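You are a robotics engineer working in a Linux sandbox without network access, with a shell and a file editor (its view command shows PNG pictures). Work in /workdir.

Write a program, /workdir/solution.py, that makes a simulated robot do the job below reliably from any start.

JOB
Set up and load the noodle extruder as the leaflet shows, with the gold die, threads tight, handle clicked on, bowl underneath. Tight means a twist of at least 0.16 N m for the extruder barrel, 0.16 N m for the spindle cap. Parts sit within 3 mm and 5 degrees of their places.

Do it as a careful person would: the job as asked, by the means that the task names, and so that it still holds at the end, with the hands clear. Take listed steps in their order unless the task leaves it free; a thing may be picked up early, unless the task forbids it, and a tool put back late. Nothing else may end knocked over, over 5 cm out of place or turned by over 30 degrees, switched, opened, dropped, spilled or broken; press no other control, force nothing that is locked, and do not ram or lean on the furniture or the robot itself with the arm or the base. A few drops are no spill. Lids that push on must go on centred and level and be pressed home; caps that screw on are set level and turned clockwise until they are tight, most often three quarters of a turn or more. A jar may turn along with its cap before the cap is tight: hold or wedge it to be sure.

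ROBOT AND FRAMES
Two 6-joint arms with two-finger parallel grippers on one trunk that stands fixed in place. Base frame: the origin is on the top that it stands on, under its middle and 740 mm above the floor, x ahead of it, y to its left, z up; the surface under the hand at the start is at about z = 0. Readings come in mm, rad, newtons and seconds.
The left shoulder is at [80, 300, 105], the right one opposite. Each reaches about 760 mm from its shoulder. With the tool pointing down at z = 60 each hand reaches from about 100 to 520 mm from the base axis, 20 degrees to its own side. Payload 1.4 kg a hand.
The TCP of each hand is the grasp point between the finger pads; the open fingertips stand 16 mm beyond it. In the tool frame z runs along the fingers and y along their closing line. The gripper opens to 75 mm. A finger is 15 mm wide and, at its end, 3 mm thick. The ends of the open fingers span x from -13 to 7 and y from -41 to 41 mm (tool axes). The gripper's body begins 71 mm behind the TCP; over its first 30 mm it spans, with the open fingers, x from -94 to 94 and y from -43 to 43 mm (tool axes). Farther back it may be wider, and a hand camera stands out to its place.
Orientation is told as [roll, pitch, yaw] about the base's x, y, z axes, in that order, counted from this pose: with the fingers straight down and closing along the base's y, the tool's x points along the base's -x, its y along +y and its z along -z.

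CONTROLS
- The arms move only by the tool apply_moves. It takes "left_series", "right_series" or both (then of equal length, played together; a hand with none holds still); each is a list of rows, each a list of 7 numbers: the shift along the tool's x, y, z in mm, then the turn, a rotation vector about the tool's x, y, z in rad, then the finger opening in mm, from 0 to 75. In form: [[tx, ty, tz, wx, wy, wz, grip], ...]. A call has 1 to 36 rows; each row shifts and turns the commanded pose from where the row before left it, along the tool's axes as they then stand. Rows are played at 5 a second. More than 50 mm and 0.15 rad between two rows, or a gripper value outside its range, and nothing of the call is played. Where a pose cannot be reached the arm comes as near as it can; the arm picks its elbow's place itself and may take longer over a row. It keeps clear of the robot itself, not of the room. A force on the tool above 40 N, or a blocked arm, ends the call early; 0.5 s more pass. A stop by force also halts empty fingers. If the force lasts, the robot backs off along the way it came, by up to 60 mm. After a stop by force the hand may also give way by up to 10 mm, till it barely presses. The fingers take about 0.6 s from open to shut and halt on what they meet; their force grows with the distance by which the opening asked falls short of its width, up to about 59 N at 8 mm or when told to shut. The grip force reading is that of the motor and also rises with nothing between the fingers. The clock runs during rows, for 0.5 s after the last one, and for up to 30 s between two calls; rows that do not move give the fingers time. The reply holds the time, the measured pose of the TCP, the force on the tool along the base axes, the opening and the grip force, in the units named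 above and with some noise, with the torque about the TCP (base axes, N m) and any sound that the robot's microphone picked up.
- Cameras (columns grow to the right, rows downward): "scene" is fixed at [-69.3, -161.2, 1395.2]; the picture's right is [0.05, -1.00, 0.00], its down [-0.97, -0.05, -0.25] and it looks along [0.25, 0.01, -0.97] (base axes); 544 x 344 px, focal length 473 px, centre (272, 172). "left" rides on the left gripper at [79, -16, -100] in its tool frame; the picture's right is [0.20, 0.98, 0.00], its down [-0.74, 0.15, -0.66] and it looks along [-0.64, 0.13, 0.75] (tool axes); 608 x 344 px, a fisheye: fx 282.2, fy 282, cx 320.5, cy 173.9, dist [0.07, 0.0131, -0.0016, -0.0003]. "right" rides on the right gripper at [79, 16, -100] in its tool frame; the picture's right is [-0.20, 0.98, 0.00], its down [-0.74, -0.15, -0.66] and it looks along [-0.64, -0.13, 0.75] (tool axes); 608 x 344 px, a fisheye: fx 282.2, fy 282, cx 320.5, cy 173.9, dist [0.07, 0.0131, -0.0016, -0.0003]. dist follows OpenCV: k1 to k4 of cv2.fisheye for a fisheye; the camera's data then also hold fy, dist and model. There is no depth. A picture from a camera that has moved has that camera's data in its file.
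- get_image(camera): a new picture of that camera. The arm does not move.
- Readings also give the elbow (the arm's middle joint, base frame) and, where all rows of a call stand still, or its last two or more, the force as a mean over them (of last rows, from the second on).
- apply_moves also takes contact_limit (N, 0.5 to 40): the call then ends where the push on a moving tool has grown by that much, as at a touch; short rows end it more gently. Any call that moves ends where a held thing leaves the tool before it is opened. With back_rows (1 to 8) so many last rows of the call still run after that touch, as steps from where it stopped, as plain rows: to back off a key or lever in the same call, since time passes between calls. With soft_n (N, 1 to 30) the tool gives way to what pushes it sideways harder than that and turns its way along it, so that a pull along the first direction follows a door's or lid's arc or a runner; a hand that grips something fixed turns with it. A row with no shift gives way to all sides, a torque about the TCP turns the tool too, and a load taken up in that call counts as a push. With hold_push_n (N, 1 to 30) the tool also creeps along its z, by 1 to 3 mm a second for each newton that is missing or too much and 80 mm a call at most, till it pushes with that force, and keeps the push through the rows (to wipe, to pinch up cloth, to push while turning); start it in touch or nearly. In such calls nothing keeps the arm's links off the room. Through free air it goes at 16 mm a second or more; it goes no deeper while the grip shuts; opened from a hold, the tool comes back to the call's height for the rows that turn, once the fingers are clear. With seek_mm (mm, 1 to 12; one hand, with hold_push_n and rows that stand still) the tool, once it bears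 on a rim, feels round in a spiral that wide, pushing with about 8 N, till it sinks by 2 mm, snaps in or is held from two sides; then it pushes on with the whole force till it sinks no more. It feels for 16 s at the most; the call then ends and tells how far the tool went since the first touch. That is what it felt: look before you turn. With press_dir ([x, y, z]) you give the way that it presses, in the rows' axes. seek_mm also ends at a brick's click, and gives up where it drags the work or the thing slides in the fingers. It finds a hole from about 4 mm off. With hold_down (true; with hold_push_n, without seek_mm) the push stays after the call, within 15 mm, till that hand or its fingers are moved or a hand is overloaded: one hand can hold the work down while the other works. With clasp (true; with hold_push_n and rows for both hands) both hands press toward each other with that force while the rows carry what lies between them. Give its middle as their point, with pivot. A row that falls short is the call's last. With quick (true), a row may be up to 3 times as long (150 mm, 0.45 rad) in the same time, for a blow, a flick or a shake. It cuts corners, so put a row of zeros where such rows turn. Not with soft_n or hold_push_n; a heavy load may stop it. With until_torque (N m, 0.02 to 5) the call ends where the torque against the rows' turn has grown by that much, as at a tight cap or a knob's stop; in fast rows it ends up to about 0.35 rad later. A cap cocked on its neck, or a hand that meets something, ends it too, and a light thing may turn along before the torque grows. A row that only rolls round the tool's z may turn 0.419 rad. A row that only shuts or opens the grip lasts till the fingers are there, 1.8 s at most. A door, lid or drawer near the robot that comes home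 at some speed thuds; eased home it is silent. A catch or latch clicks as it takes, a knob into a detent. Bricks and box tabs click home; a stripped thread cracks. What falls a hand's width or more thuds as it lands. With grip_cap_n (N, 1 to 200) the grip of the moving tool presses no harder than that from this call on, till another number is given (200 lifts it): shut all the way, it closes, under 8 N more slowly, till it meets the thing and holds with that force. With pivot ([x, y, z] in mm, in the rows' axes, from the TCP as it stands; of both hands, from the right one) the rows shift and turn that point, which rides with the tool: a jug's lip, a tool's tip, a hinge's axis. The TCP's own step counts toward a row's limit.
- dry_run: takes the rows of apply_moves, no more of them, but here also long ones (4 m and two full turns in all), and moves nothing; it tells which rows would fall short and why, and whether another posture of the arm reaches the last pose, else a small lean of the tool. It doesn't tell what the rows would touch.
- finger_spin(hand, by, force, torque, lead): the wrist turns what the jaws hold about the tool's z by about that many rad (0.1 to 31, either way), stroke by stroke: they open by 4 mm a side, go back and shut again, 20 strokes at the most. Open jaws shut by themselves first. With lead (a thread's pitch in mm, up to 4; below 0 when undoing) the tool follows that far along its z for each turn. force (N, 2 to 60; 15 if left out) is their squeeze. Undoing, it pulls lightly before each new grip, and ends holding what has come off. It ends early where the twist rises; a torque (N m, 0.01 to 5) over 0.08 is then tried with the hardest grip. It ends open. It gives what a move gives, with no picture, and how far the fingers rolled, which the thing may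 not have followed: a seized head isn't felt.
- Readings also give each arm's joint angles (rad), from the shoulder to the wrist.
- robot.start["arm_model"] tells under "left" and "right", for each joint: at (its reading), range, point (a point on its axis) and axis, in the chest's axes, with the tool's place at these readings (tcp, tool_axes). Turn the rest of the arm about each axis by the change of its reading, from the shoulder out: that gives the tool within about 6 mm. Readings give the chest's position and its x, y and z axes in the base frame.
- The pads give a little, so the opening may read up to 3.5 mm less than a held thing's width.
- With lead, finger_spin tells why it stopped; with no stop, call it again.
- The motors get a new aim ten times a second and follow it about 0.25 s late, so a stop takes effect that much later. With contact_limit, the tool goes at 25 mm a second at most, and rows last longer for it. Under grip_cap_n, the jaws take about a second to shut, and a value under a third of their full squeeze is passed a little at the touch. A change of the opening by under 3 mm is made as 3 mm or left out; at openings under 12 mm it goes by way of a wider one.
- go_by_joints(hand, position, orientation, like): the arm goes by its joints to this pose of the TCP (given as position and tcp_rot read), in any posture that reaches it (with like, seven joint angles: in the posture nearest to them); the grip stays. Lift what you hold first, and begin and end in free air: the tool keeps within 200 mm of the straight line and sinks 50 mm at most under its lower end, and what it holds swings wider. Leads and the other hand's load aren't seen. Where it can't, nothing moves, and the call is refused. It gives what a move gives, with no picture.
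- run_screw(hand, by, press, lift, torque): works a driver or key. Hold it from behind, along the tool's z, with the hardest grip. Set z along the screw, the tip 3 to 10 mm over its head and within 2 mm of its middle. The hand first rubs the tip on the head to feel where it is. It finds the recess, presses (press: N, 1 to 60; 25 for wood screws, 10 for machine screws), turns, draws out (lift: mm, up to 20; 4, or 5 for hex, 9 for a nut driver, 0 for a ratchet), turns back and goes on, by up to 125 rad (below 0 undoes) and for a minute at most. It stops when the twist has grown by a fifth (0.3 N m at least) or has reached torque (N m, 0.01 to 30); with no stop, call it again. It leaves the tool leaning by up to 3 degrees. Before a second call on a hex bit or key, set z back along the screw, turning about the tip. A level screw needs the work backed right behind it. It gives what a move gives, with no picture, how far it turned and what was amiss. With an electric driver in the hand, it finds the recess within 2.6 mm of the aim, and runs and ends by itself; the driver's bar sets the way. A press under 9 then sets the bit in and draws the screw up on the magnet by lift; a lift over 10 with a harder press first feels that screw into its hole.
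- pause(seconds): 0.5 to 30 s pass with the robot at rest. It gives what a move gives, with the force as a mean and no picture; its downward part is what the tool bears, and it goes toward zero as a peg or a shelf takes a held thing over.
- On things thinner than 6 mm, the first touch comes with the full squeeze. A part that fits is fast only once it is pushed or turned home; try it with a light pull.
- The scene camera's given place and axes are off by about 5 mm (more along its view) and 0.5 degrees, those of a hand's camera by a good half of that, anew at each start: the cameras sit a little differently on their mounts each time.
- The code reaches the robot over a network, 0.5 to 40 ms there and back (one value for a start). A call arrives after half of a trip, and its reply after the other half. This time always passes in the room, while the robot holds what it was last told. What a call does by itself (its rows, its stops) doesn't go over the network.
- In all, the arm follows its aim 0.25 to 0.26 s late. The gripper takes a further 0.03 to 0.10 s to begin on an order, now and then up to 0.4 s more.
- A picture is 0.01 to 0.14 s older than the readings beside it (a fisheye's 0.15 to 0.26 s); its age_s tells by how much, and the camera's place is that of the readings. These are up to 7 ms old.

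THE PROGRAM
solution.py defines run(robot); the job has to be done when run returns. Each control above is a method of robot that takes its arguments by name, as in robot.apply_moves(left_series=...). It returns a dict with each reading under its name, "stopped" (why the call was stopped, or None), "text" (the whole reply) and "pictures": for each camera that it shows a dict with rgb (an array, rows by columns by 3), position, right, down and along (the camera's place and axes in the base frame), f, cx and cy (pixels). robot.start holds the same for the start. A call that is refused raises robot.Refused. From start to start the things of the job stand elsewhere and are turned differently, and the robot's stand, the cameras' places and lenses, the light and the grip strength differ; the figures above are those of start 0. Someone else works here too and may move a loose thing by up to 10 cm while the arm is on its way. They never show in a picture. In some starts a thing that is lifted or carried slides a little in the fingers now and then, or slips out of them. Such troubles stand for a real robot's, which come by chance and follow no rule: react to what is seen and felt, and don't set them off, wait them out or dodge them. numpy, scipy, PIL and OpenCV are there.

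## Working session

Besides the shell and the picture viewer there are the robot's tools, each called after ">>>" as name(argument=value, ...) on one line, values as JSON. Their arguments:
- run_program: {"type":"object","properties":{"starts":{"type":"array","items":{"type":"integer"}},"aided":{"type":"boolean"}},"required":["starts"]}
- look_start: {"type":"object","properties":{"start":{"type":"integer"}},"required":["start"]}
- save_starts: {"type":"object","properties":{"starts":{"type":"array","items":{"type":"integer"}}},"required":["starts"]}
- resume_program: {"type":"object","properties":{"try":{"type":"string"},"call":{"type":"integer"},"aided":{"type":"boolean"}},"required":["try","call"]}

Start 0 reads:
time: 0.0
left_position: [397.2, 296.5, 116.4]
left_tcp_rot: [-0.005, 0.014, 0.0]
left_force: [0.1, -0.9, -0.2]
left_torque: [0.02, -0.03, 0.0]
left_grip_width: 75.0
left_grip_force: 0.0
left_joint angles: [0.007, 0.44, 0.0, 1.323, 1.393, 1.566, 0.007]
left_elbow: [192.0, 298.9, 344.0]
right_position: [396.3, -296.8, 121.7]
right_tcp_rot: [0.004, 0.028, 0.003]
right_force: [-0.1, -0.2, 0.2]
right_torque: [0.02, -0.04, 0.02]
right_grip_width: 75.0
right_grip_force: 0.1
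right_joint angles: [0.007, 0.452, 0.0, 1.286, 1.431, 1.567, 0.003]
right_elbow: [195.0, -298.8, 342.1]
chest position: [-0.1, -0.2, 105.0]
chest axes: [[1.0, 0.0, 0.0], [0.0, 1.0, 0.0], [0.0, 0.0, 1.0]]
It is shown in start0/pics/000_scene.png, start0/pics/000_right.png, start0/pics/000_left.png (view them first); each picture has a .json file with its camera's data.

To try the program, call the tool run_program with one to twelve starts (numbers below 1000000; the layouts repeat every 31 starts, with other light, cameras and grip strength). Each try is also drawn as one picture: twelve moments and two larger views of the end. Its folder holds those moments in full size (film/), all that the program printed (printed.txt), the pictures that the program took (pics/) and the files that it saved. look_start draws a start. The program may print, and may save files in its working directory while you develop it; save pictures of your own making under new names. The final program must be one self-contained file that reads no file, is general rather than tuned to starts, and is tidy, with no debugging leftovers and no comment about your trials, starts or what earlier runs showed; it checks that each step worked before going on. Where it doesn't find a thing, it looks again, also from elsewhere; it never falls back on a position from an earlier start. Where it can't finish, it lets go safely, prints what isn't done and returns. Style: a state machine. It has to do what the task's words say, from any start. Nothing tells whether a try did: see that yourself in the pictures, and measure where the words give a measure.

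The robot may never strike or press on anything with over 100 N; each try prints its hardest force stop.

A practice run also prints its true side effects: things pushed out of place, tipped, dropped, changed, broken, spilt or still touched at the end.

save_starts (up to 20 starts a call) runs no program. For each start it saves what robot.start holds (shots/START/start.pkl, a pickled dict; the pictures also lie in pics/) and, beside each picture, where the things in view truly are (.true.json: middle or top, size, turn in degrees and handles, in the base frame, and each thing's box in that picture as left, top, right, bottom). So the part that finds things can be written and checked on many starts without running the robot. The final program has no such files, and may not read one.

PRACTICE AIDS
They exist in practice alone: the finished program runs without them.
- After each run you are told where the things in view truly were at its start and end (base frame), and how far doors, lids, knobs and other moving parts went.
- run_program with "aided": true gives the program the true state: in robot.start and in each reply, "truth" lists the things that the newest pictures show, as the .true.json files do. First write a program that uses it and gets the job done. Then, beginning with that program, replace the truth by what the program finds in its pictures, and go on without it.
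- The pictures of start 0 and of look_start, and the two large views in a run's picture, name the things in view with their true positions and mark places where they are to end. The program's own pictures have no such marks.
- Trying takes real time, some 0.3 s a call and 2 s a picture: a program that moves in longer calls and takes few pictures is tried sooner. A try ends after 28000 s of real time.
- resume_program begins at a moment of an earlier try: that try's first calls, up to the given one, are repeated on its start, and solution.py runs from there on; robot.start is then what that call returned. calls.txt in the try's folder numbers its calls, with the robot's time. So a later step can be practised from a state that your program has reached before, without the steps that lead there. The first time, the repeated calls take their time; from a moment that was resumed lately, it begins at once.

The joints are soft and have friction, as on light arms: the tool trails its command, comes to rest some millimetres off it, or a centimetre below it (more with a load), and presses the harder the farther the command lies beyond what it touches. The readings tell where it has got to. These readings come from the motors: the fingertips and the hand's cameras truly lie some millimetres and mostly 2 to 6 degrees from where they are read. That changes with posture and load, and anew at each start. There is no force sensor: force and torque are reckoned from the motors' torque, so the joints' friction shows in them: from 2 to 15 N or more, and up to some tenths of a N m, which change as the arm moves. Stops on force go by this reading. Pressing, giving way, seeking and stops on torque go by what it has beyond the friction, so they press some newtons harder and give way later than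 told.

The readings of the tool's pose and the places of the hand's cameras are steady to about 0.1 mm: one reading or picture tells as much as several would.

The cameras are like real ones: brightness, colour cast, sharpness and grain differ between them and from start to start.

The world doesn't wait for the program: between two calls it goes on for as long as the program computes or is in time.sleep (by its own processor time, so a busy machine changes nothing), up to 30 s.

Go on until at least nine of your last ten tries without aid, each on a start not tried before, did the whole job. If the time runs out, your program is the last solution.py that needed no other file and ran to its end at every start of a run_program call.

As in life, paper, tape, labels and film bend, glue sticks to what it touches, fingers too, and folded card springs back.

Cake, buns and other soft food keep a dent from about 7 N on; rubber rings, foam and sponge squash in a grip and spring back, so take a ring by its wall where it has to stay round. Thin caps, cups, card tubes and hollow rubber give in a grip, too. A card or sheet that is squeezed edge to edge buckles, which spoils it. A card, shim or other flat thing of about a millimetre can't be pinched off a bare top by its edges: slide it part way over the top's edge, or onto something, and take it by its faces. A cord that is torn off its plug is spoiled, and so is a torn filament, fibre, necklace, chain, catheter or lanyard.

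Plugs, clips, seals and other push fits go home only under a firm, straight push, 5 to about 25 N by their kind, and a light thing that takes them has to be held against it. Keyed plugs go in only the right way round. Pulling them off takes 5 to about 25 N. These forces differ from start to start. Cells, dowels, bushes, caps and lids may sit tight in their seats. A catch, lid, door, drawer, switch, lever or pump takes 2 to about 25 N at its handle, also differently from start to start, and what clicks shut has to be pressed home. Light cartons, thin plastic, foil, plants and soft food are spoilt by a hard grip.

```bash
cd /workdir; ls -laR . | head -50; cat start0/pics/*.json; nproc; free -g; python3 -c "import cv2, scipy, numpy; print(cv2.__version__, scipy.__version__, numpy.__version__)"; pip list 2>/dev/null
```

```text
.:
total 16
drwxr-xr-x  4 agent agent 4096 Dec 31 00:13 .
drwxr-xr-x 22 root  root  4096 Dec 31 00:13 ..
drwxr-xr-x  2 agent agent 4096 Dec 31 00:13 pics
drwxr-xr-x  3 agent agent 4096 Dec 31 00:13 start0

./pics:
total 8
drwxr-xr-x 2 agent agent 4096 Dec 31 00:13 .
drwxr-xr-x 4 agent agent 4096 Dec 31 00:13 ..

./start0:
total 12
drwxr-xr-x 3 agent agent 4096 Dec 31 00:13 .
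drwxr-xr-x 4 agent agent 4096 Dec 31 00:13 ..
drwxr-xr-x 2 agent agent 4096 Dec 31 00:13 pics

./start0/pics:
total 896
drwxr-xr-x 2 agent agent   4096 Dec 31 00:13 .
drwxr-xr-x 3 agent agent   4096 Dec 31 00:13 ..
-rw-r--r-- 1 agent agent    271 Jan  1  1970 000_left.json
-rw-r--r-- 1 agent agent 272706 Jan  1  1970 000_left.png
-rw-r--r-- 1 agent agent    272 Jan  1  1970 000_right.json
-rw-r--r-- 1 agent agent 302207 Jan  1  1970 000_right.png
-rw-r--r-- 1 agent agent    197 Jan  1  1970 000_scene.json
-rw-r--r-- 1 agent agent 316957 Jan  1  1970 000_scene.png
{"position": [319.6, 280.3, 217.5], "right": [-0.2006, 0.9797, -0.0019], "down": [0.7469, 0.1542, 0.6467], "along": [0.6339, 0.1283, -0.7627], "f": 282.2, "cx": 320.5, "cy": 173.9, "fy": 282.0, "dist": [0.07, 0.0131, -0.0016, -0.0003], "model": "fisheye", "age_s": 0.221}{"position": [321.2, -281.0, 224.4], "right": [0.2015, 0.9794, -0.0009], "down": [0.7563, -0.1551, 0.6356], "along": [0.6225, -0.1287, -0.772], "f": 282.2, "cx": 320.5, "cy": 173.9, "fy": 282.0, "dist": [0.07, 0.0131, -0.0016, -0.0003], "model": "fisheye", "age_s": 0.173}{"position": [-69.3, -161.2, 1395.2], "right": [0.0528, -0.9986, 0.0], "down": [-0.9659, -0.0511, -0.2537], "along": [0.2533, 0.0134, -0.9673], "f": 472.6, "cx": 272.0, "cy": 172.0, "age_s": 0.126}2
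               total        used        free      shared  buff/cache   available
Mem:               3           0           3           0           0           3
Swap:              0           0           0
4.12.0 1.16.1 2.3.5
```

View /workdir/start0/pics/000_scene.png

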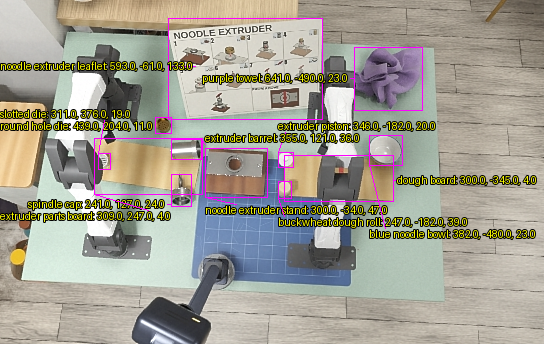

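View /workdir/start0/pics/000_right.png

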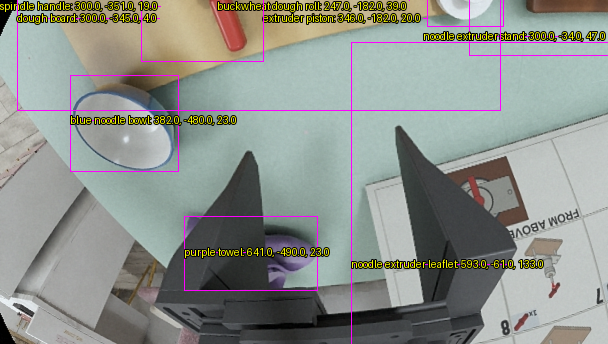

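View /workdir/start0/pics/000_left.png

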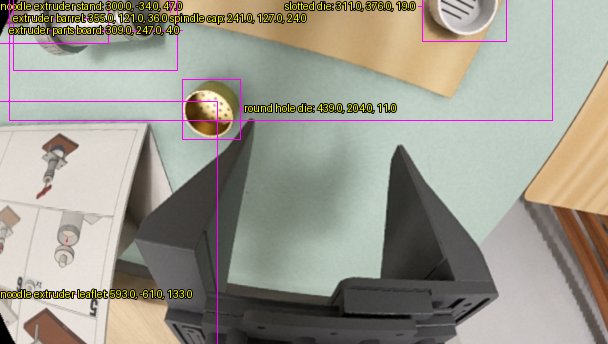

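>>> save_starts(starts=[0,1,2,3,4,5,6,7,8,9,10,11,12,13,14,15])

```text
shots/0: start.pkl, pics/000_scene.true.json, pics/000_right.true.json, pics/000_left.true.json
shots/1: start.pkl, pics/000_scene.true.json, pics/000_right.true.json, pics/000_left.true.json
shots/2: start.pkl, pics/000_scene.true.json, pics/000_right.true.json, pics/000_left.true.json
shots/3: start.pkl, pics/000_scene.true.json, pics/000_right.true.json, pics/000_left.true.json
shots/4: start.pkl, pics/000_scene.true.json, pics/000_right.true.json, pics/000_left.true.json
shots/5: start.pkl, pics/000_scene.true.json, pics/000_right.true.json, pics/000_left.true.json
shots/6: start.pkl, pics/000_scene.true.json, pics/000_right.true.json, pics/000_left.true.json
shots/7: start.pkl, pics/000_scene.true.json, pics/000_right.true.json, pics/000_left.true.json
shots/8: start.pkl, pics/000_scene.true.json, pics/000_right.true.json, pics/000_left.true.json
shots/9: start.pkl, pics/000_scene.true.json, pics/000_right.true.json, pics/000_left.true.json
shots/10: start.pkl, pics/000_scene.true.json, pics/000_right.true.json, pics/000_left.true.json
shots/11: start.pkl, pics/000_scene.true.json, pics/000_right.true.json, pics/000_left.true.json
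shots/12: start.pkl, pics/000_scene.true.json, pics/000_right.true.json, pics/000_left.true.json
shots/13: start.pkl, pics/000_scene.true.json, pics/000_right.true.json, pics/000_left.true.json
shots/14: start.pkl, pics/000_scene.true.json, pics/000_right.true.json, pics/000_left.true.json
shots/15: start.pkl, pics/000_scene.true.json, pics/000_right.true.json, pics/000_left.true.json
```

>>> look_start(start=1)

```text
time: 0.0
left_position: [396.6, 296.5, 116.7]
left_tcp_rot: [-0.005, 0.015, 0.0]
left_force: [0.1, -0.1, -0.6]
left_torque: [0.0, -0.01, 0.0]
left_grip_width: 75.0
left_grip_force: 0.1
left_joint angles: [0.007, 0.438, 0.0, 1.323, 1.395, 1.566, 0.007]
left_elbow: [192.0, 299.1, 344.1]
right_position: [397.0, -296.0, 121.9]
right_tcp_rot: [0.007, 0.023, 0.002]
right_force: [-0.2, -0.2, 0.3]
right_torque: [0.0, -0.02, -0.01]
right_grip_width: 75.0
right_grip_force: 0.2
right_joint angles: [0.007, 0.45, 0.0, 1.288, 1.426, 1.564, 0.005]
right_elbow: [195.1, -298.9, 342.9]
chest position: [-0.2, 0.0, 105.0]
chest axes: [[1.0, 0.0, 0.0], [0.0, 1.0, 0.0], [0.0, 0.0, 1.0]]
pictures: runs/002_start1/pics/000_scene.png, runs/002_start1/pics/000_right.png, runs/002_start1/pics/000_left.png
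```

```bash
cd /workdir; ls -R shots/0 runs; for f in shots/0/pics/*.true.json; do echo $f; cat $f; echo; done; python3 -c "
import pickle
d=pickle.load(open('shots/0/start.pkl','rb'))
for k,v in d.items():
    if k=='pictures':
        for c,p in v.items(): print(c,{a:(b if a!='rgb' else b.shape) for a,b in p.items()})
    else: print(k,repr(v))
"
```

```text
runs:
002_start1

runs/002_start1:
pics

runs/002_start1/pics:
000_left.json
000_left.png
000_right.json
000_right.png
000_scene.json
000_scene.png

shots/0:
pics
start.pkl

shots/0/pics:
000_left.json
000_left.png
000_left.true.json
000_right.json
000_right.png
000_right.true.json
000_scene.json
000_scene.png
000_scene.true.json
shots/0/pics/000_left.true.json
{"time_s": 0.0, "things": [{"name": "noodle extruder stand", "centre": [300.0, -34.0, 47.0], "size": [180.0, 140.0, 93.0], "yaw": -91.0, "tilt": 0, "foot_top_z": [0.0, 93.0], "box": [-20, -141, 108, 43]}, {"name": "round hole die", "centre": [439.0, 204.0, 11.0], "size": [45.0, 45.0, 22.0], "yaw": -8.0, "tilt": 0, "foot_top_z": [0.0, 22.0], "box": [182, 79, 240, 139]}, {"name": "buckwheat dough roll", "centre": [247.0, -182.0, 39.0], "size": [38.0, 38.0, 62.0], "yaw": -46.0, "tilt": 0, "foot_top_z": [8.0, 70.0]}, {"name": "extruder piston", "centre": [346.0, -182.0, 20.0], "size": [44.0, 44.0, 24.0], "yaw": -38.0, "tilt": 0, "foot_top_z": [8.0, 32.0]}, {"name": "blue noodle bowl", "centre": [382.0, -480.0, 23.0], "size": [100.0, 100.0, 37.0], "yaw": 95.0, "tilt": 11, "foot_top_z": [-5.0, 52.0]}, {"name": "extruder barrel", "centre": [355.0, 121.0, 36.0], "size": [61.0, 61.0, 78.0], "yaw": 123.0, "tilt": 95, "foot_top_z": [2.0, 71.0], "box": [13, -64, 177, 70]}, {"name": "spindle cap", "centre": [241.0, 127.0, 24.0], "size": [58.0, 58.0, 92.0], "yaw": 49.0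, "tilt": 105, "foot_top_z": [-21.0, 69.0], "box": [78, -160, 166, -72]}, {"name": "spindle handle", "centre": [300.0, -351.0, 19.0], "size": [24.0, 110.0, 22.0], "yaw": -90.0, "tilt": 0, "foot_top_z": [8.0, 30.0]}, {"name": "extruder parts board", "centre": [309.0, 247.0, 4.0], "size": [330.0, 130.0, 8.0], "yaw": -95.0, "tilt": 0, "foot_top_z": [0.0, 8.0], "box": [9, -160, 552, 120]}, {"name": "slotted die", "centre": [311.0, 376.0, 19.0], "size": [45.0, 45.0, 22.0], "yaw": -95.0, "tilt": 0, "foot_top_z": [8.0, 30.0], "box": [422, -38, 506, 41]}, {"name": "dough board", "centre": [300.0, -345.0, 4.0], "size": [330.0, 130.0, 8.0], "yaw": -90.0, "tilt": 0, "foot_top_z": [0.0, 8.0]}, {"name": "noodle extruder leaflet", "centre": [593.0, -61.0, 133.0], "size": [420.0, 193.0, 265.0], "yaw": -82.0, "tilt": 0, "foot_top_z": [0.0, 265.0], "box": [-32, 101, 217, 483]}, {"name": "purple towel", "centre": [641.0, -490.0, 23.0], "corners": [[625.0, -362.0, 13.0], [530.0, -507.0, 9.0], [713.0, -606.0, 6.0], [746.0, -590.0, 18.0]], "top_z": 82.0, "own_corners": [[645.0, -409.0, 3.0], [530.0, -507.0, 9.0], [741.0, -549.0, 3.0], [609.0, -416.0, 48.0]], "lies_open": 0.27}]}
shots/0/pics/000_right.true.json
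{"time_s": 0.0, "things": [{"name": "noodle extruder stand", "centre": [300.0, -34.0, 47.0], "size": [180.0, 140.0, 93.0], "yaw": -91.0, "tilt": 0, "foot_top_z": [0.0, 93.0], "box": [469, -162, 663, 55]}, {"name": "round hole die", "centre": [439.0, 204.0, 11.0], "size": [45.0, 45.0, 22.0], "yaw": -8.0, "tilt": 0, "foot_top_z": [0.0, 22.0]}, {"name": "buckwheat dough roll", "centre": [247.0, -182.0, 39.0], "size": [38.0, 38.0, 62.0], "yaw": -46.0, "tilt": 0, "foot_top_z": [8.0, 70.0], "box": [413, -173, 522, -109]}, {"name": "extruder piston", "centre": [346.0, -182.0, 20.0], "size": [44.0, 44.0, 24.0], "yaw": -38.0, "tilt": 0, "foot_top_z": [8.0, 32.0], "box": [427, -49, 503, 26]}, {"name": "blue noodle bowl", "centre": [382.0, -480.0, 23.0], "size": [100.0, 100.0, 37.0], "yaw": 95.0, "tilt": 11, "foot_top_z": [-5.0, 52.0], "box": [70, 75, 178, 171]}, {"name": "extruder barrel", "centre": [355.0, 121.0, 36.0], "size": [61.0, 61.0, 78.0], "yaw": 123.0, "tilt": 95, "foot_top_z": [2.0, 71.0]}, {"name": "spindle cap", "centre": [241.0, 127.0, 24.0], "size": [58.0, 58.0, 92.0], "yaw": 49.0, "tilt": 105, "foot_top_z": [-21.0, 69.0]}, {"name": "spindle handle", "centre": [300.0, -351.0, 19.0], "size": [24.0, 110.0, 22.0], "yaw": -90.0, "tilt": 0, "foot_top_z": [8.0, 30.0], "box": [141, -113, 263, 61]}, {"name": "extruder parts board", "centre": [309.0, 247.0, 4.0], "size": [330.0, 130.0, 8.0], "yaw": -95.0, "tilt": 0, "foot_top_z": [0.0, 8.0]}, {"name": "slotted die", "centre": [311.0, 376.0, 19.0], "size": [45.0, 45.0, 22.0], "yaw": -95.0, "tilt": 0, "foot_top_z": [8.0, 30.0]}, {"name": "dough board", "centre": [300.0, -345.0, 4.0], "size": [330.0, 130.0, 8.0], "yaw": -90.0, "tilt": 0, "foot_top_z": [0.0, 8.0], "box": [17, -168, 500, 110]}, {"name": "noodle extruder leaflet",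 "centre": [593.0, -61.0, 133.0], "size": [420.0, 193.0, 265.0], "yaw": -82.0, "tilt": 0, "foot_top_z": [0.0, 265.0], "box": [351, 42, 670, 485]}, {"name": "purple towel", "centre": [641.0, -490.0, 23.0], "corners": [[625.0, -362.0, 13.0], [530.0, -507.0, 9.0], [713.0, -606.0, 6.0], [746.0, -590.0, 18.0]], "top_z": 82.0, "own_corners": [[645.0, -409.0, 3.0], [530.0, -507.0, 9.0], [741.0, -549.0, 3.0], [609.0, -416.0, 48.0]], "lies_open": 0.27, "box": [184, 216, 317, 290]}]}
shots/0/pics/000_scene.true.json
{"time_s": 0.0, "things": [{"name": "noodle extruder stand", "centre": [300.0, -34.0, 47.0], "size": [180.0, 140.0, 93.0], "yaw": -91.0, "tilt": 0, "foot_top_z": [0.0, 93.0], "box": [205, 148, 267, 197]}, {"name": "round hole die", "centre": [439.0, 204.0, 11.0], "size": [45.0, 45.0, 22.0], "yaw": -8.0, "tilt": 0, "foot_top_z": [0.0, 22.0], "box": [155, 117, 171, 133]}, {"name": "buckwheat dough roll", "centre": [247.0, -182.0, 39.0], "size": [38.0, 38.0, 62.0], "yaw": -46.0, "tilt": 0, "foot_top_z": [8.0, 70.0], "box": [278, 181, 291, 198]}, {"name": "extruder piston", "centre": [346.0, -182.0, 20.0], "size": [44.0, 44.0, 24.0], "yaw": -38.0, "tilt": 0, "foot_top_z": [8.0, 32.0], "box": [278, 152, 293, 167]}, {"name": "blue noodle bowl", "centre": [382.0, -480.0, 23.0], "size": [100.0, 100.0, 37.0], "yaw": 95.0, "tilt": 11, "foot_top_z": [-5.0, 52.0], "box": [369, 135, 402, 165]}, {"name": "extruder barrel", "centre": [355.0, 121.0, 36.0], "size": [61.0, 61.0, 78.0], "yaw": 123.0, "tilt": 95, "foot_top_z": [2.0, 71.0], "box": [171, 139, 201, 159]}, {"name": "spindle cap", "centre": [241.0, 127.0, 24.0], "size": [58.0, 58.0, 92.0], "yaw": 49.0, "tilt": 105, "foot_top_z": [-21.0, 69.0], "box": [171, 174, 191, 206]}, {"name": "spindle handle", "centre": [300.0, -351.0, 19.0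], "size": [24.0, 110.0, 22.0], "yaw": -90.0, "tilt": 0, "foot_top_z": [8.0, 30.0]}, {"name": "extruder parts board", "centre": [309.0, 247.0, 4.0], "size": [330.0, 130.0, 8.0], "yaw": -95.0, "tilt": 0, "foot_top_z": [0.0, 8.0], "box": [94, 138, 202, 194]}, {"name": "slotted die", "centre": [311.0, 376.0, 19.0], "size": [45.0, 45.0, 22.0], "yaw": -95.0, "tilt": 0, "foot_top_z": [8.0, 30.0], "box": [98, 153, 110, 169]}, {"name": "dough board", "centre": [300.0, -345.0, 4.0], "size": [330.0, 130.0, 8.0], "yaw": -90.0, "tilt": 0, "foot_top_z": [0.0, 8.0], "box": [284, 155, 393, 201]}, {"name": "noodle extruder leaflet", "centre": [593.0, -61.0, 133.0], "size": [420.0, 193.0, 265.0], "yaw": -82.0, "tilt": 0, "foot_top_z": [0.0, 265.0], "box": [168, 18, 322, 119]}, {"name": "purple towel", "centre": [641.0, -490.0, 23.0], "corners": [[625.0, -362.0, 13.0], [530.0, -507.0, 9.0], [713.0, -606.0, 6.0], [746.0, -590.0, 18.0]], "top_z": 82.0, "own_corners": [[645.0, -409.0, 3.0], [530.0, -507.0, 9.0], [741.0, -549.0, 3.0], [609.0, -416.0, 48.0]], "lies_open": 0.27, "box": [354, 47, 422, 110]}]}
stopped None
text 'time: 0.0\nleft_position: [397.2, 296.5, 116.4]\nleft_tcp_rot: [-0.005, 0.014, 0.0]\nleft_force: [0.1, -0.9, -0.2]\nleft_torque: [0.02, -0.03, 0.0]\nleft_grip_width: 75.0\nleft_grip_force: 0.0\nleft_joint angles: [0.007, 0.44, 0.0, 1.323, 1.393, 1.566, 0.007]\nleft_elbow: [192.0, 298.9, 344.0]\nright_position: [396.3, -296.8, 121.7]\nright_tcp_rot: [0.004, 0.028, 0.003]\nright_force: [-0.1, -0.2, 0.2]\nright_torque: [0.02, -0.04, 0.02]\nright_grip_width: 75.0\nright_grip_force: 0.1\nright_joint angles: [0.007, 0.452, 0.0, 1.286, 1.431, 1.567, 0.003]\nright_elbow: [195.0, -298.8, 342.1]\nchest position: [-0.1, -0.2, 105.0]\nchest axes: [[1.0, 0.0, 0.0], [0.0, 1.0, 0.0], [0.0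, 0.0, 1.0]]'
time 0.0
left_position [397.2, 296.5, 116.4]
left_tcp_rot [-0.005, 0.014, 0.0]
left_force [0.1, -0.9, -0.2]
left_torque [0.02, -0.03, 0.0]
left_grip_width 75.0
left_grip_force 0.0
left_joint angles [0.007, 0.44, 0.0, 1.323, 1.393, 1.566, 0.007]
left_elbow [192.0, 298.9, 344.0]
right_position [396.3, -296.8, 121.7]
right_tcp_rot [0.004, 0.028, 0.003]
right_force [-0.1, -0.2, 0.2]
right_torque [0.02, -0.04, 0.02]
right_grip_width 75.0
right_grip_force 0.1
right_joint angles [0.007, 0.452, 0.0, 1.286, 1.431, 1.567, 0.003]
right_elbow [195.0, -298.8, 342.1]
chest position [-0.1, -0.2, 105.0]
chest axes [[1.0, 0.0, 0.0], [0.0, 1.0, 0.0], [0.0, 0.0, 1.0]]
scene {'position': array([ -69.3, -161.2, 1395.2]), 'right': array([ 0.0528, -0.9986,  0.    ]), 'down': array([-0.9659, -0.0511, -0.2537]), 'along': array([ 0.2533,  0.0134, -0.9673]), 'f': 472.6, 'cx': 272.0, 'cy': 172.0, 'age_s': 0.126, 'rgb': (344, 544, 3)}
right {'position': array([ 321.2, -281. ,  224.4]), 'right': array([ 2.015e-01,  9.794e-01, -9.000e-04]), 'down': array([ 0.7563, -0.1551,  0.6356]), 'along': array([ 0.6225, -0.1287, -0.772 ]), 'f': 282.2, 'cx': 320.5, 'cy': 173.9, 'fy': 282.0, 'dist': array([ 0.07  ,  0.0131, -0.0016, -0.0003]), 'model': 'fisheye', 'age_s': 0.173, 'rgb': (344, 608, 3)}
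left {'position': array([319.6, 280.3, 217.5]), 'right': array([-0.2006,  0.9797, -0.0019]), 'down': array([0.7469, 0.1542, 0.6467]), 'along': array([ 0.6339,  0.1283, -0.7627]), 'f': 282.2, 'cx': 320.5, 'cy': 173.9, 'fy': 282.0, 'dist': array([ 0.07  ,  0.0131, -0.0016, -0.0003]), 'model': 'fisheye', 'age_s': 0.221, 'rgb': (344, 608, 3)}
arm_model {'left': {'at': [0.00698, 0.43965, 0.0, 1.32296, 1.39207, 1.56539, 0.00611], 'range': [[-2.58309, 3.01942], [-1.53589, 2.05949], [0.0, 0.0], [0.03491, 3.05433], [-1.53589, 1.53589], [0.03491, 3.10669], [-2.05949, 2.05949]], 'point': [[60.0, 300.0, -40.9], [80.0, 299.8, 0.0], [80.0, 299.8, 0.0], [192.4, 299.1, 238.9], [444.3, 297.3, 251.1], [482.8, 297.1, 176.6], [442.9, 297.1, 141.8]], 'axis': [[0.0, 0.0, -1.0], [0.007, 1.0, 0.0], [0.0, 0.0, 0.0], [0.007, 1.0, 0.0], [0.007, 1.0, 0.0], [0.9999, -0.007, -0.0131], [0.0132, 0.0054, 0.9999]], 'slides': [False, False, False, False, False, False, False], 'tcp': [397.1, 296.5, 11.4], 'tool_axes': [[-0.9999, 0.0009, 0.0132], [0.0008, 1.0, -0.0054], [-0.0132, -0.0054, -0.9999]]}, 'right': {'at': [0.00716, 0.45274, 0.0, 1.28561, 1.43134, 1.56661, 0.00436], 'range': [[-2.58309, 3.01942], [-1.53589, 2.05949], [0.0, 0.0], [0.03491, 3.05433], [-1.53589, 1.53589], [0.03491, 3.10669], [-2.05949, 2.05949]], 'point': [[60.0, -300.0, -40.9], [80.0, -299.8, 0.0], [80.0, -299.8, 0.0], [195.5, -299.0, 237.4], [447.0, -297.2, 255.8], [484.4, -297.0, 180.7], [444.0, -297.1, 146.5]], 'axis': [[0.0, 0.0, 1.0], [-0.0071, 1.0, 0.0], [0.0, 0.0, 0.0], [-0.0071, 1.0, 0.0], [-0.0071, 1.0, 0.0], [-0.9996, -0.0071, 0.0279], [-0.028, 0.004, -0.9996]], 'slides': [False, False, False, False, False, False, False], 'tcp': [396.3, -296.7, 16.8], 'tool_axes': [[-0.9996, -0.0027, 0.028], [-0.0026, 1.0, 0.0041], [-0.028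, 0.004, -0.9996]]}}
```

>>> save_starts(starts=[16,17,18,19,20,21,22,23,24,25,26,27,28,29,30])

```text
shots/16: start.pkl, pics/000_scene.true.json, pics/000_right.true.json, pics/000_left.true.json
shots/17: start.pkl, pics/000_scene.true.json, pics/000_right.true.json, pics/000_left.true.json
shots/18: start.pkl, pics/000_scene.true.json, pics/000_right.true.json, pics/000_left.true.json
shots/19: start.pkl, pics/000_scene.true.json, pics/000_right.true.json, pics/000_left.true.json
shots/20: start.pkl, pics/000_scene.true.json, pics/000_right.true.json, pics/000_left.true.json
shots/21: start.pkl, pics/000_scene.true.json, pics/000_right.true.json, pics/000_left.true.json
shots/22: start.pkl, pics/000_scene.true.json, pics/000_right.true.json, pics/000_left.true.json
shots/23: start.pkl, pics/000_scene.true.json, pics/000_right.true.json, pics/000_left.true.json
shots/24: start.pkl, pics/000_scene.true.json, pics/000_right.true.json, pics/000_left.true.json
shots/25: start.pkl, pics/000_scene.true.json, pics/000_right.true.json, pics/000_left.true.json
shots/26: start.pkl, pics/000_scene.true.json, pics/000_right.true.json, pics/000_left.true.json
shots/27: start.pkl, pics/000_scene.true.json, pics/000_right.true.json, pics/000_left.true.json
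shots/28: start.pkl, pics/000_scene.true.json, pics/000_right.true.json, pics/000_left.true.json
shots/29: start.pkl, pics/000_scene.true.json, pics/000_right.true.json, pics/000_left.true.json
shots/30: start.pkl, pics/000_scene.true.json, pics/000_right.true.json, pics/000_left.true.json
```

```bash
cd /workdir; mkdir -p view; python3 -c "
import pickle, cv2, numpy as np
for g in range(2):
    ims=[]
    for s in range(g*8,g*8+8):
        d=pickle.load(open(f'shots/{s}/start.pkl','rb'))
        im=d['pictures']['scene']['rgb'][:,:,::-1].copy()
        cv2.putText(im,str(s),(5,20),0,0.7,(0,0,255),2)
        ims.append(im)
    cv2.imwrite(f'view/sc{g}.png',np.vstack([np.hstack(ims[i:i+2]) for i in range(0,8,2)]))
d=pickle.load(open(f'shots/0/start.pkl','rb'))
im=d['pictures']['scene']['rgb'][:,:,::-1]
cv2.imwrite('view/leaf0.png',cv2.resize(im[10:220,140:420],None,fx=5,fy=5,interpolation=cv2.INTER_CUBIC))
"
```

```text
(no output)
```

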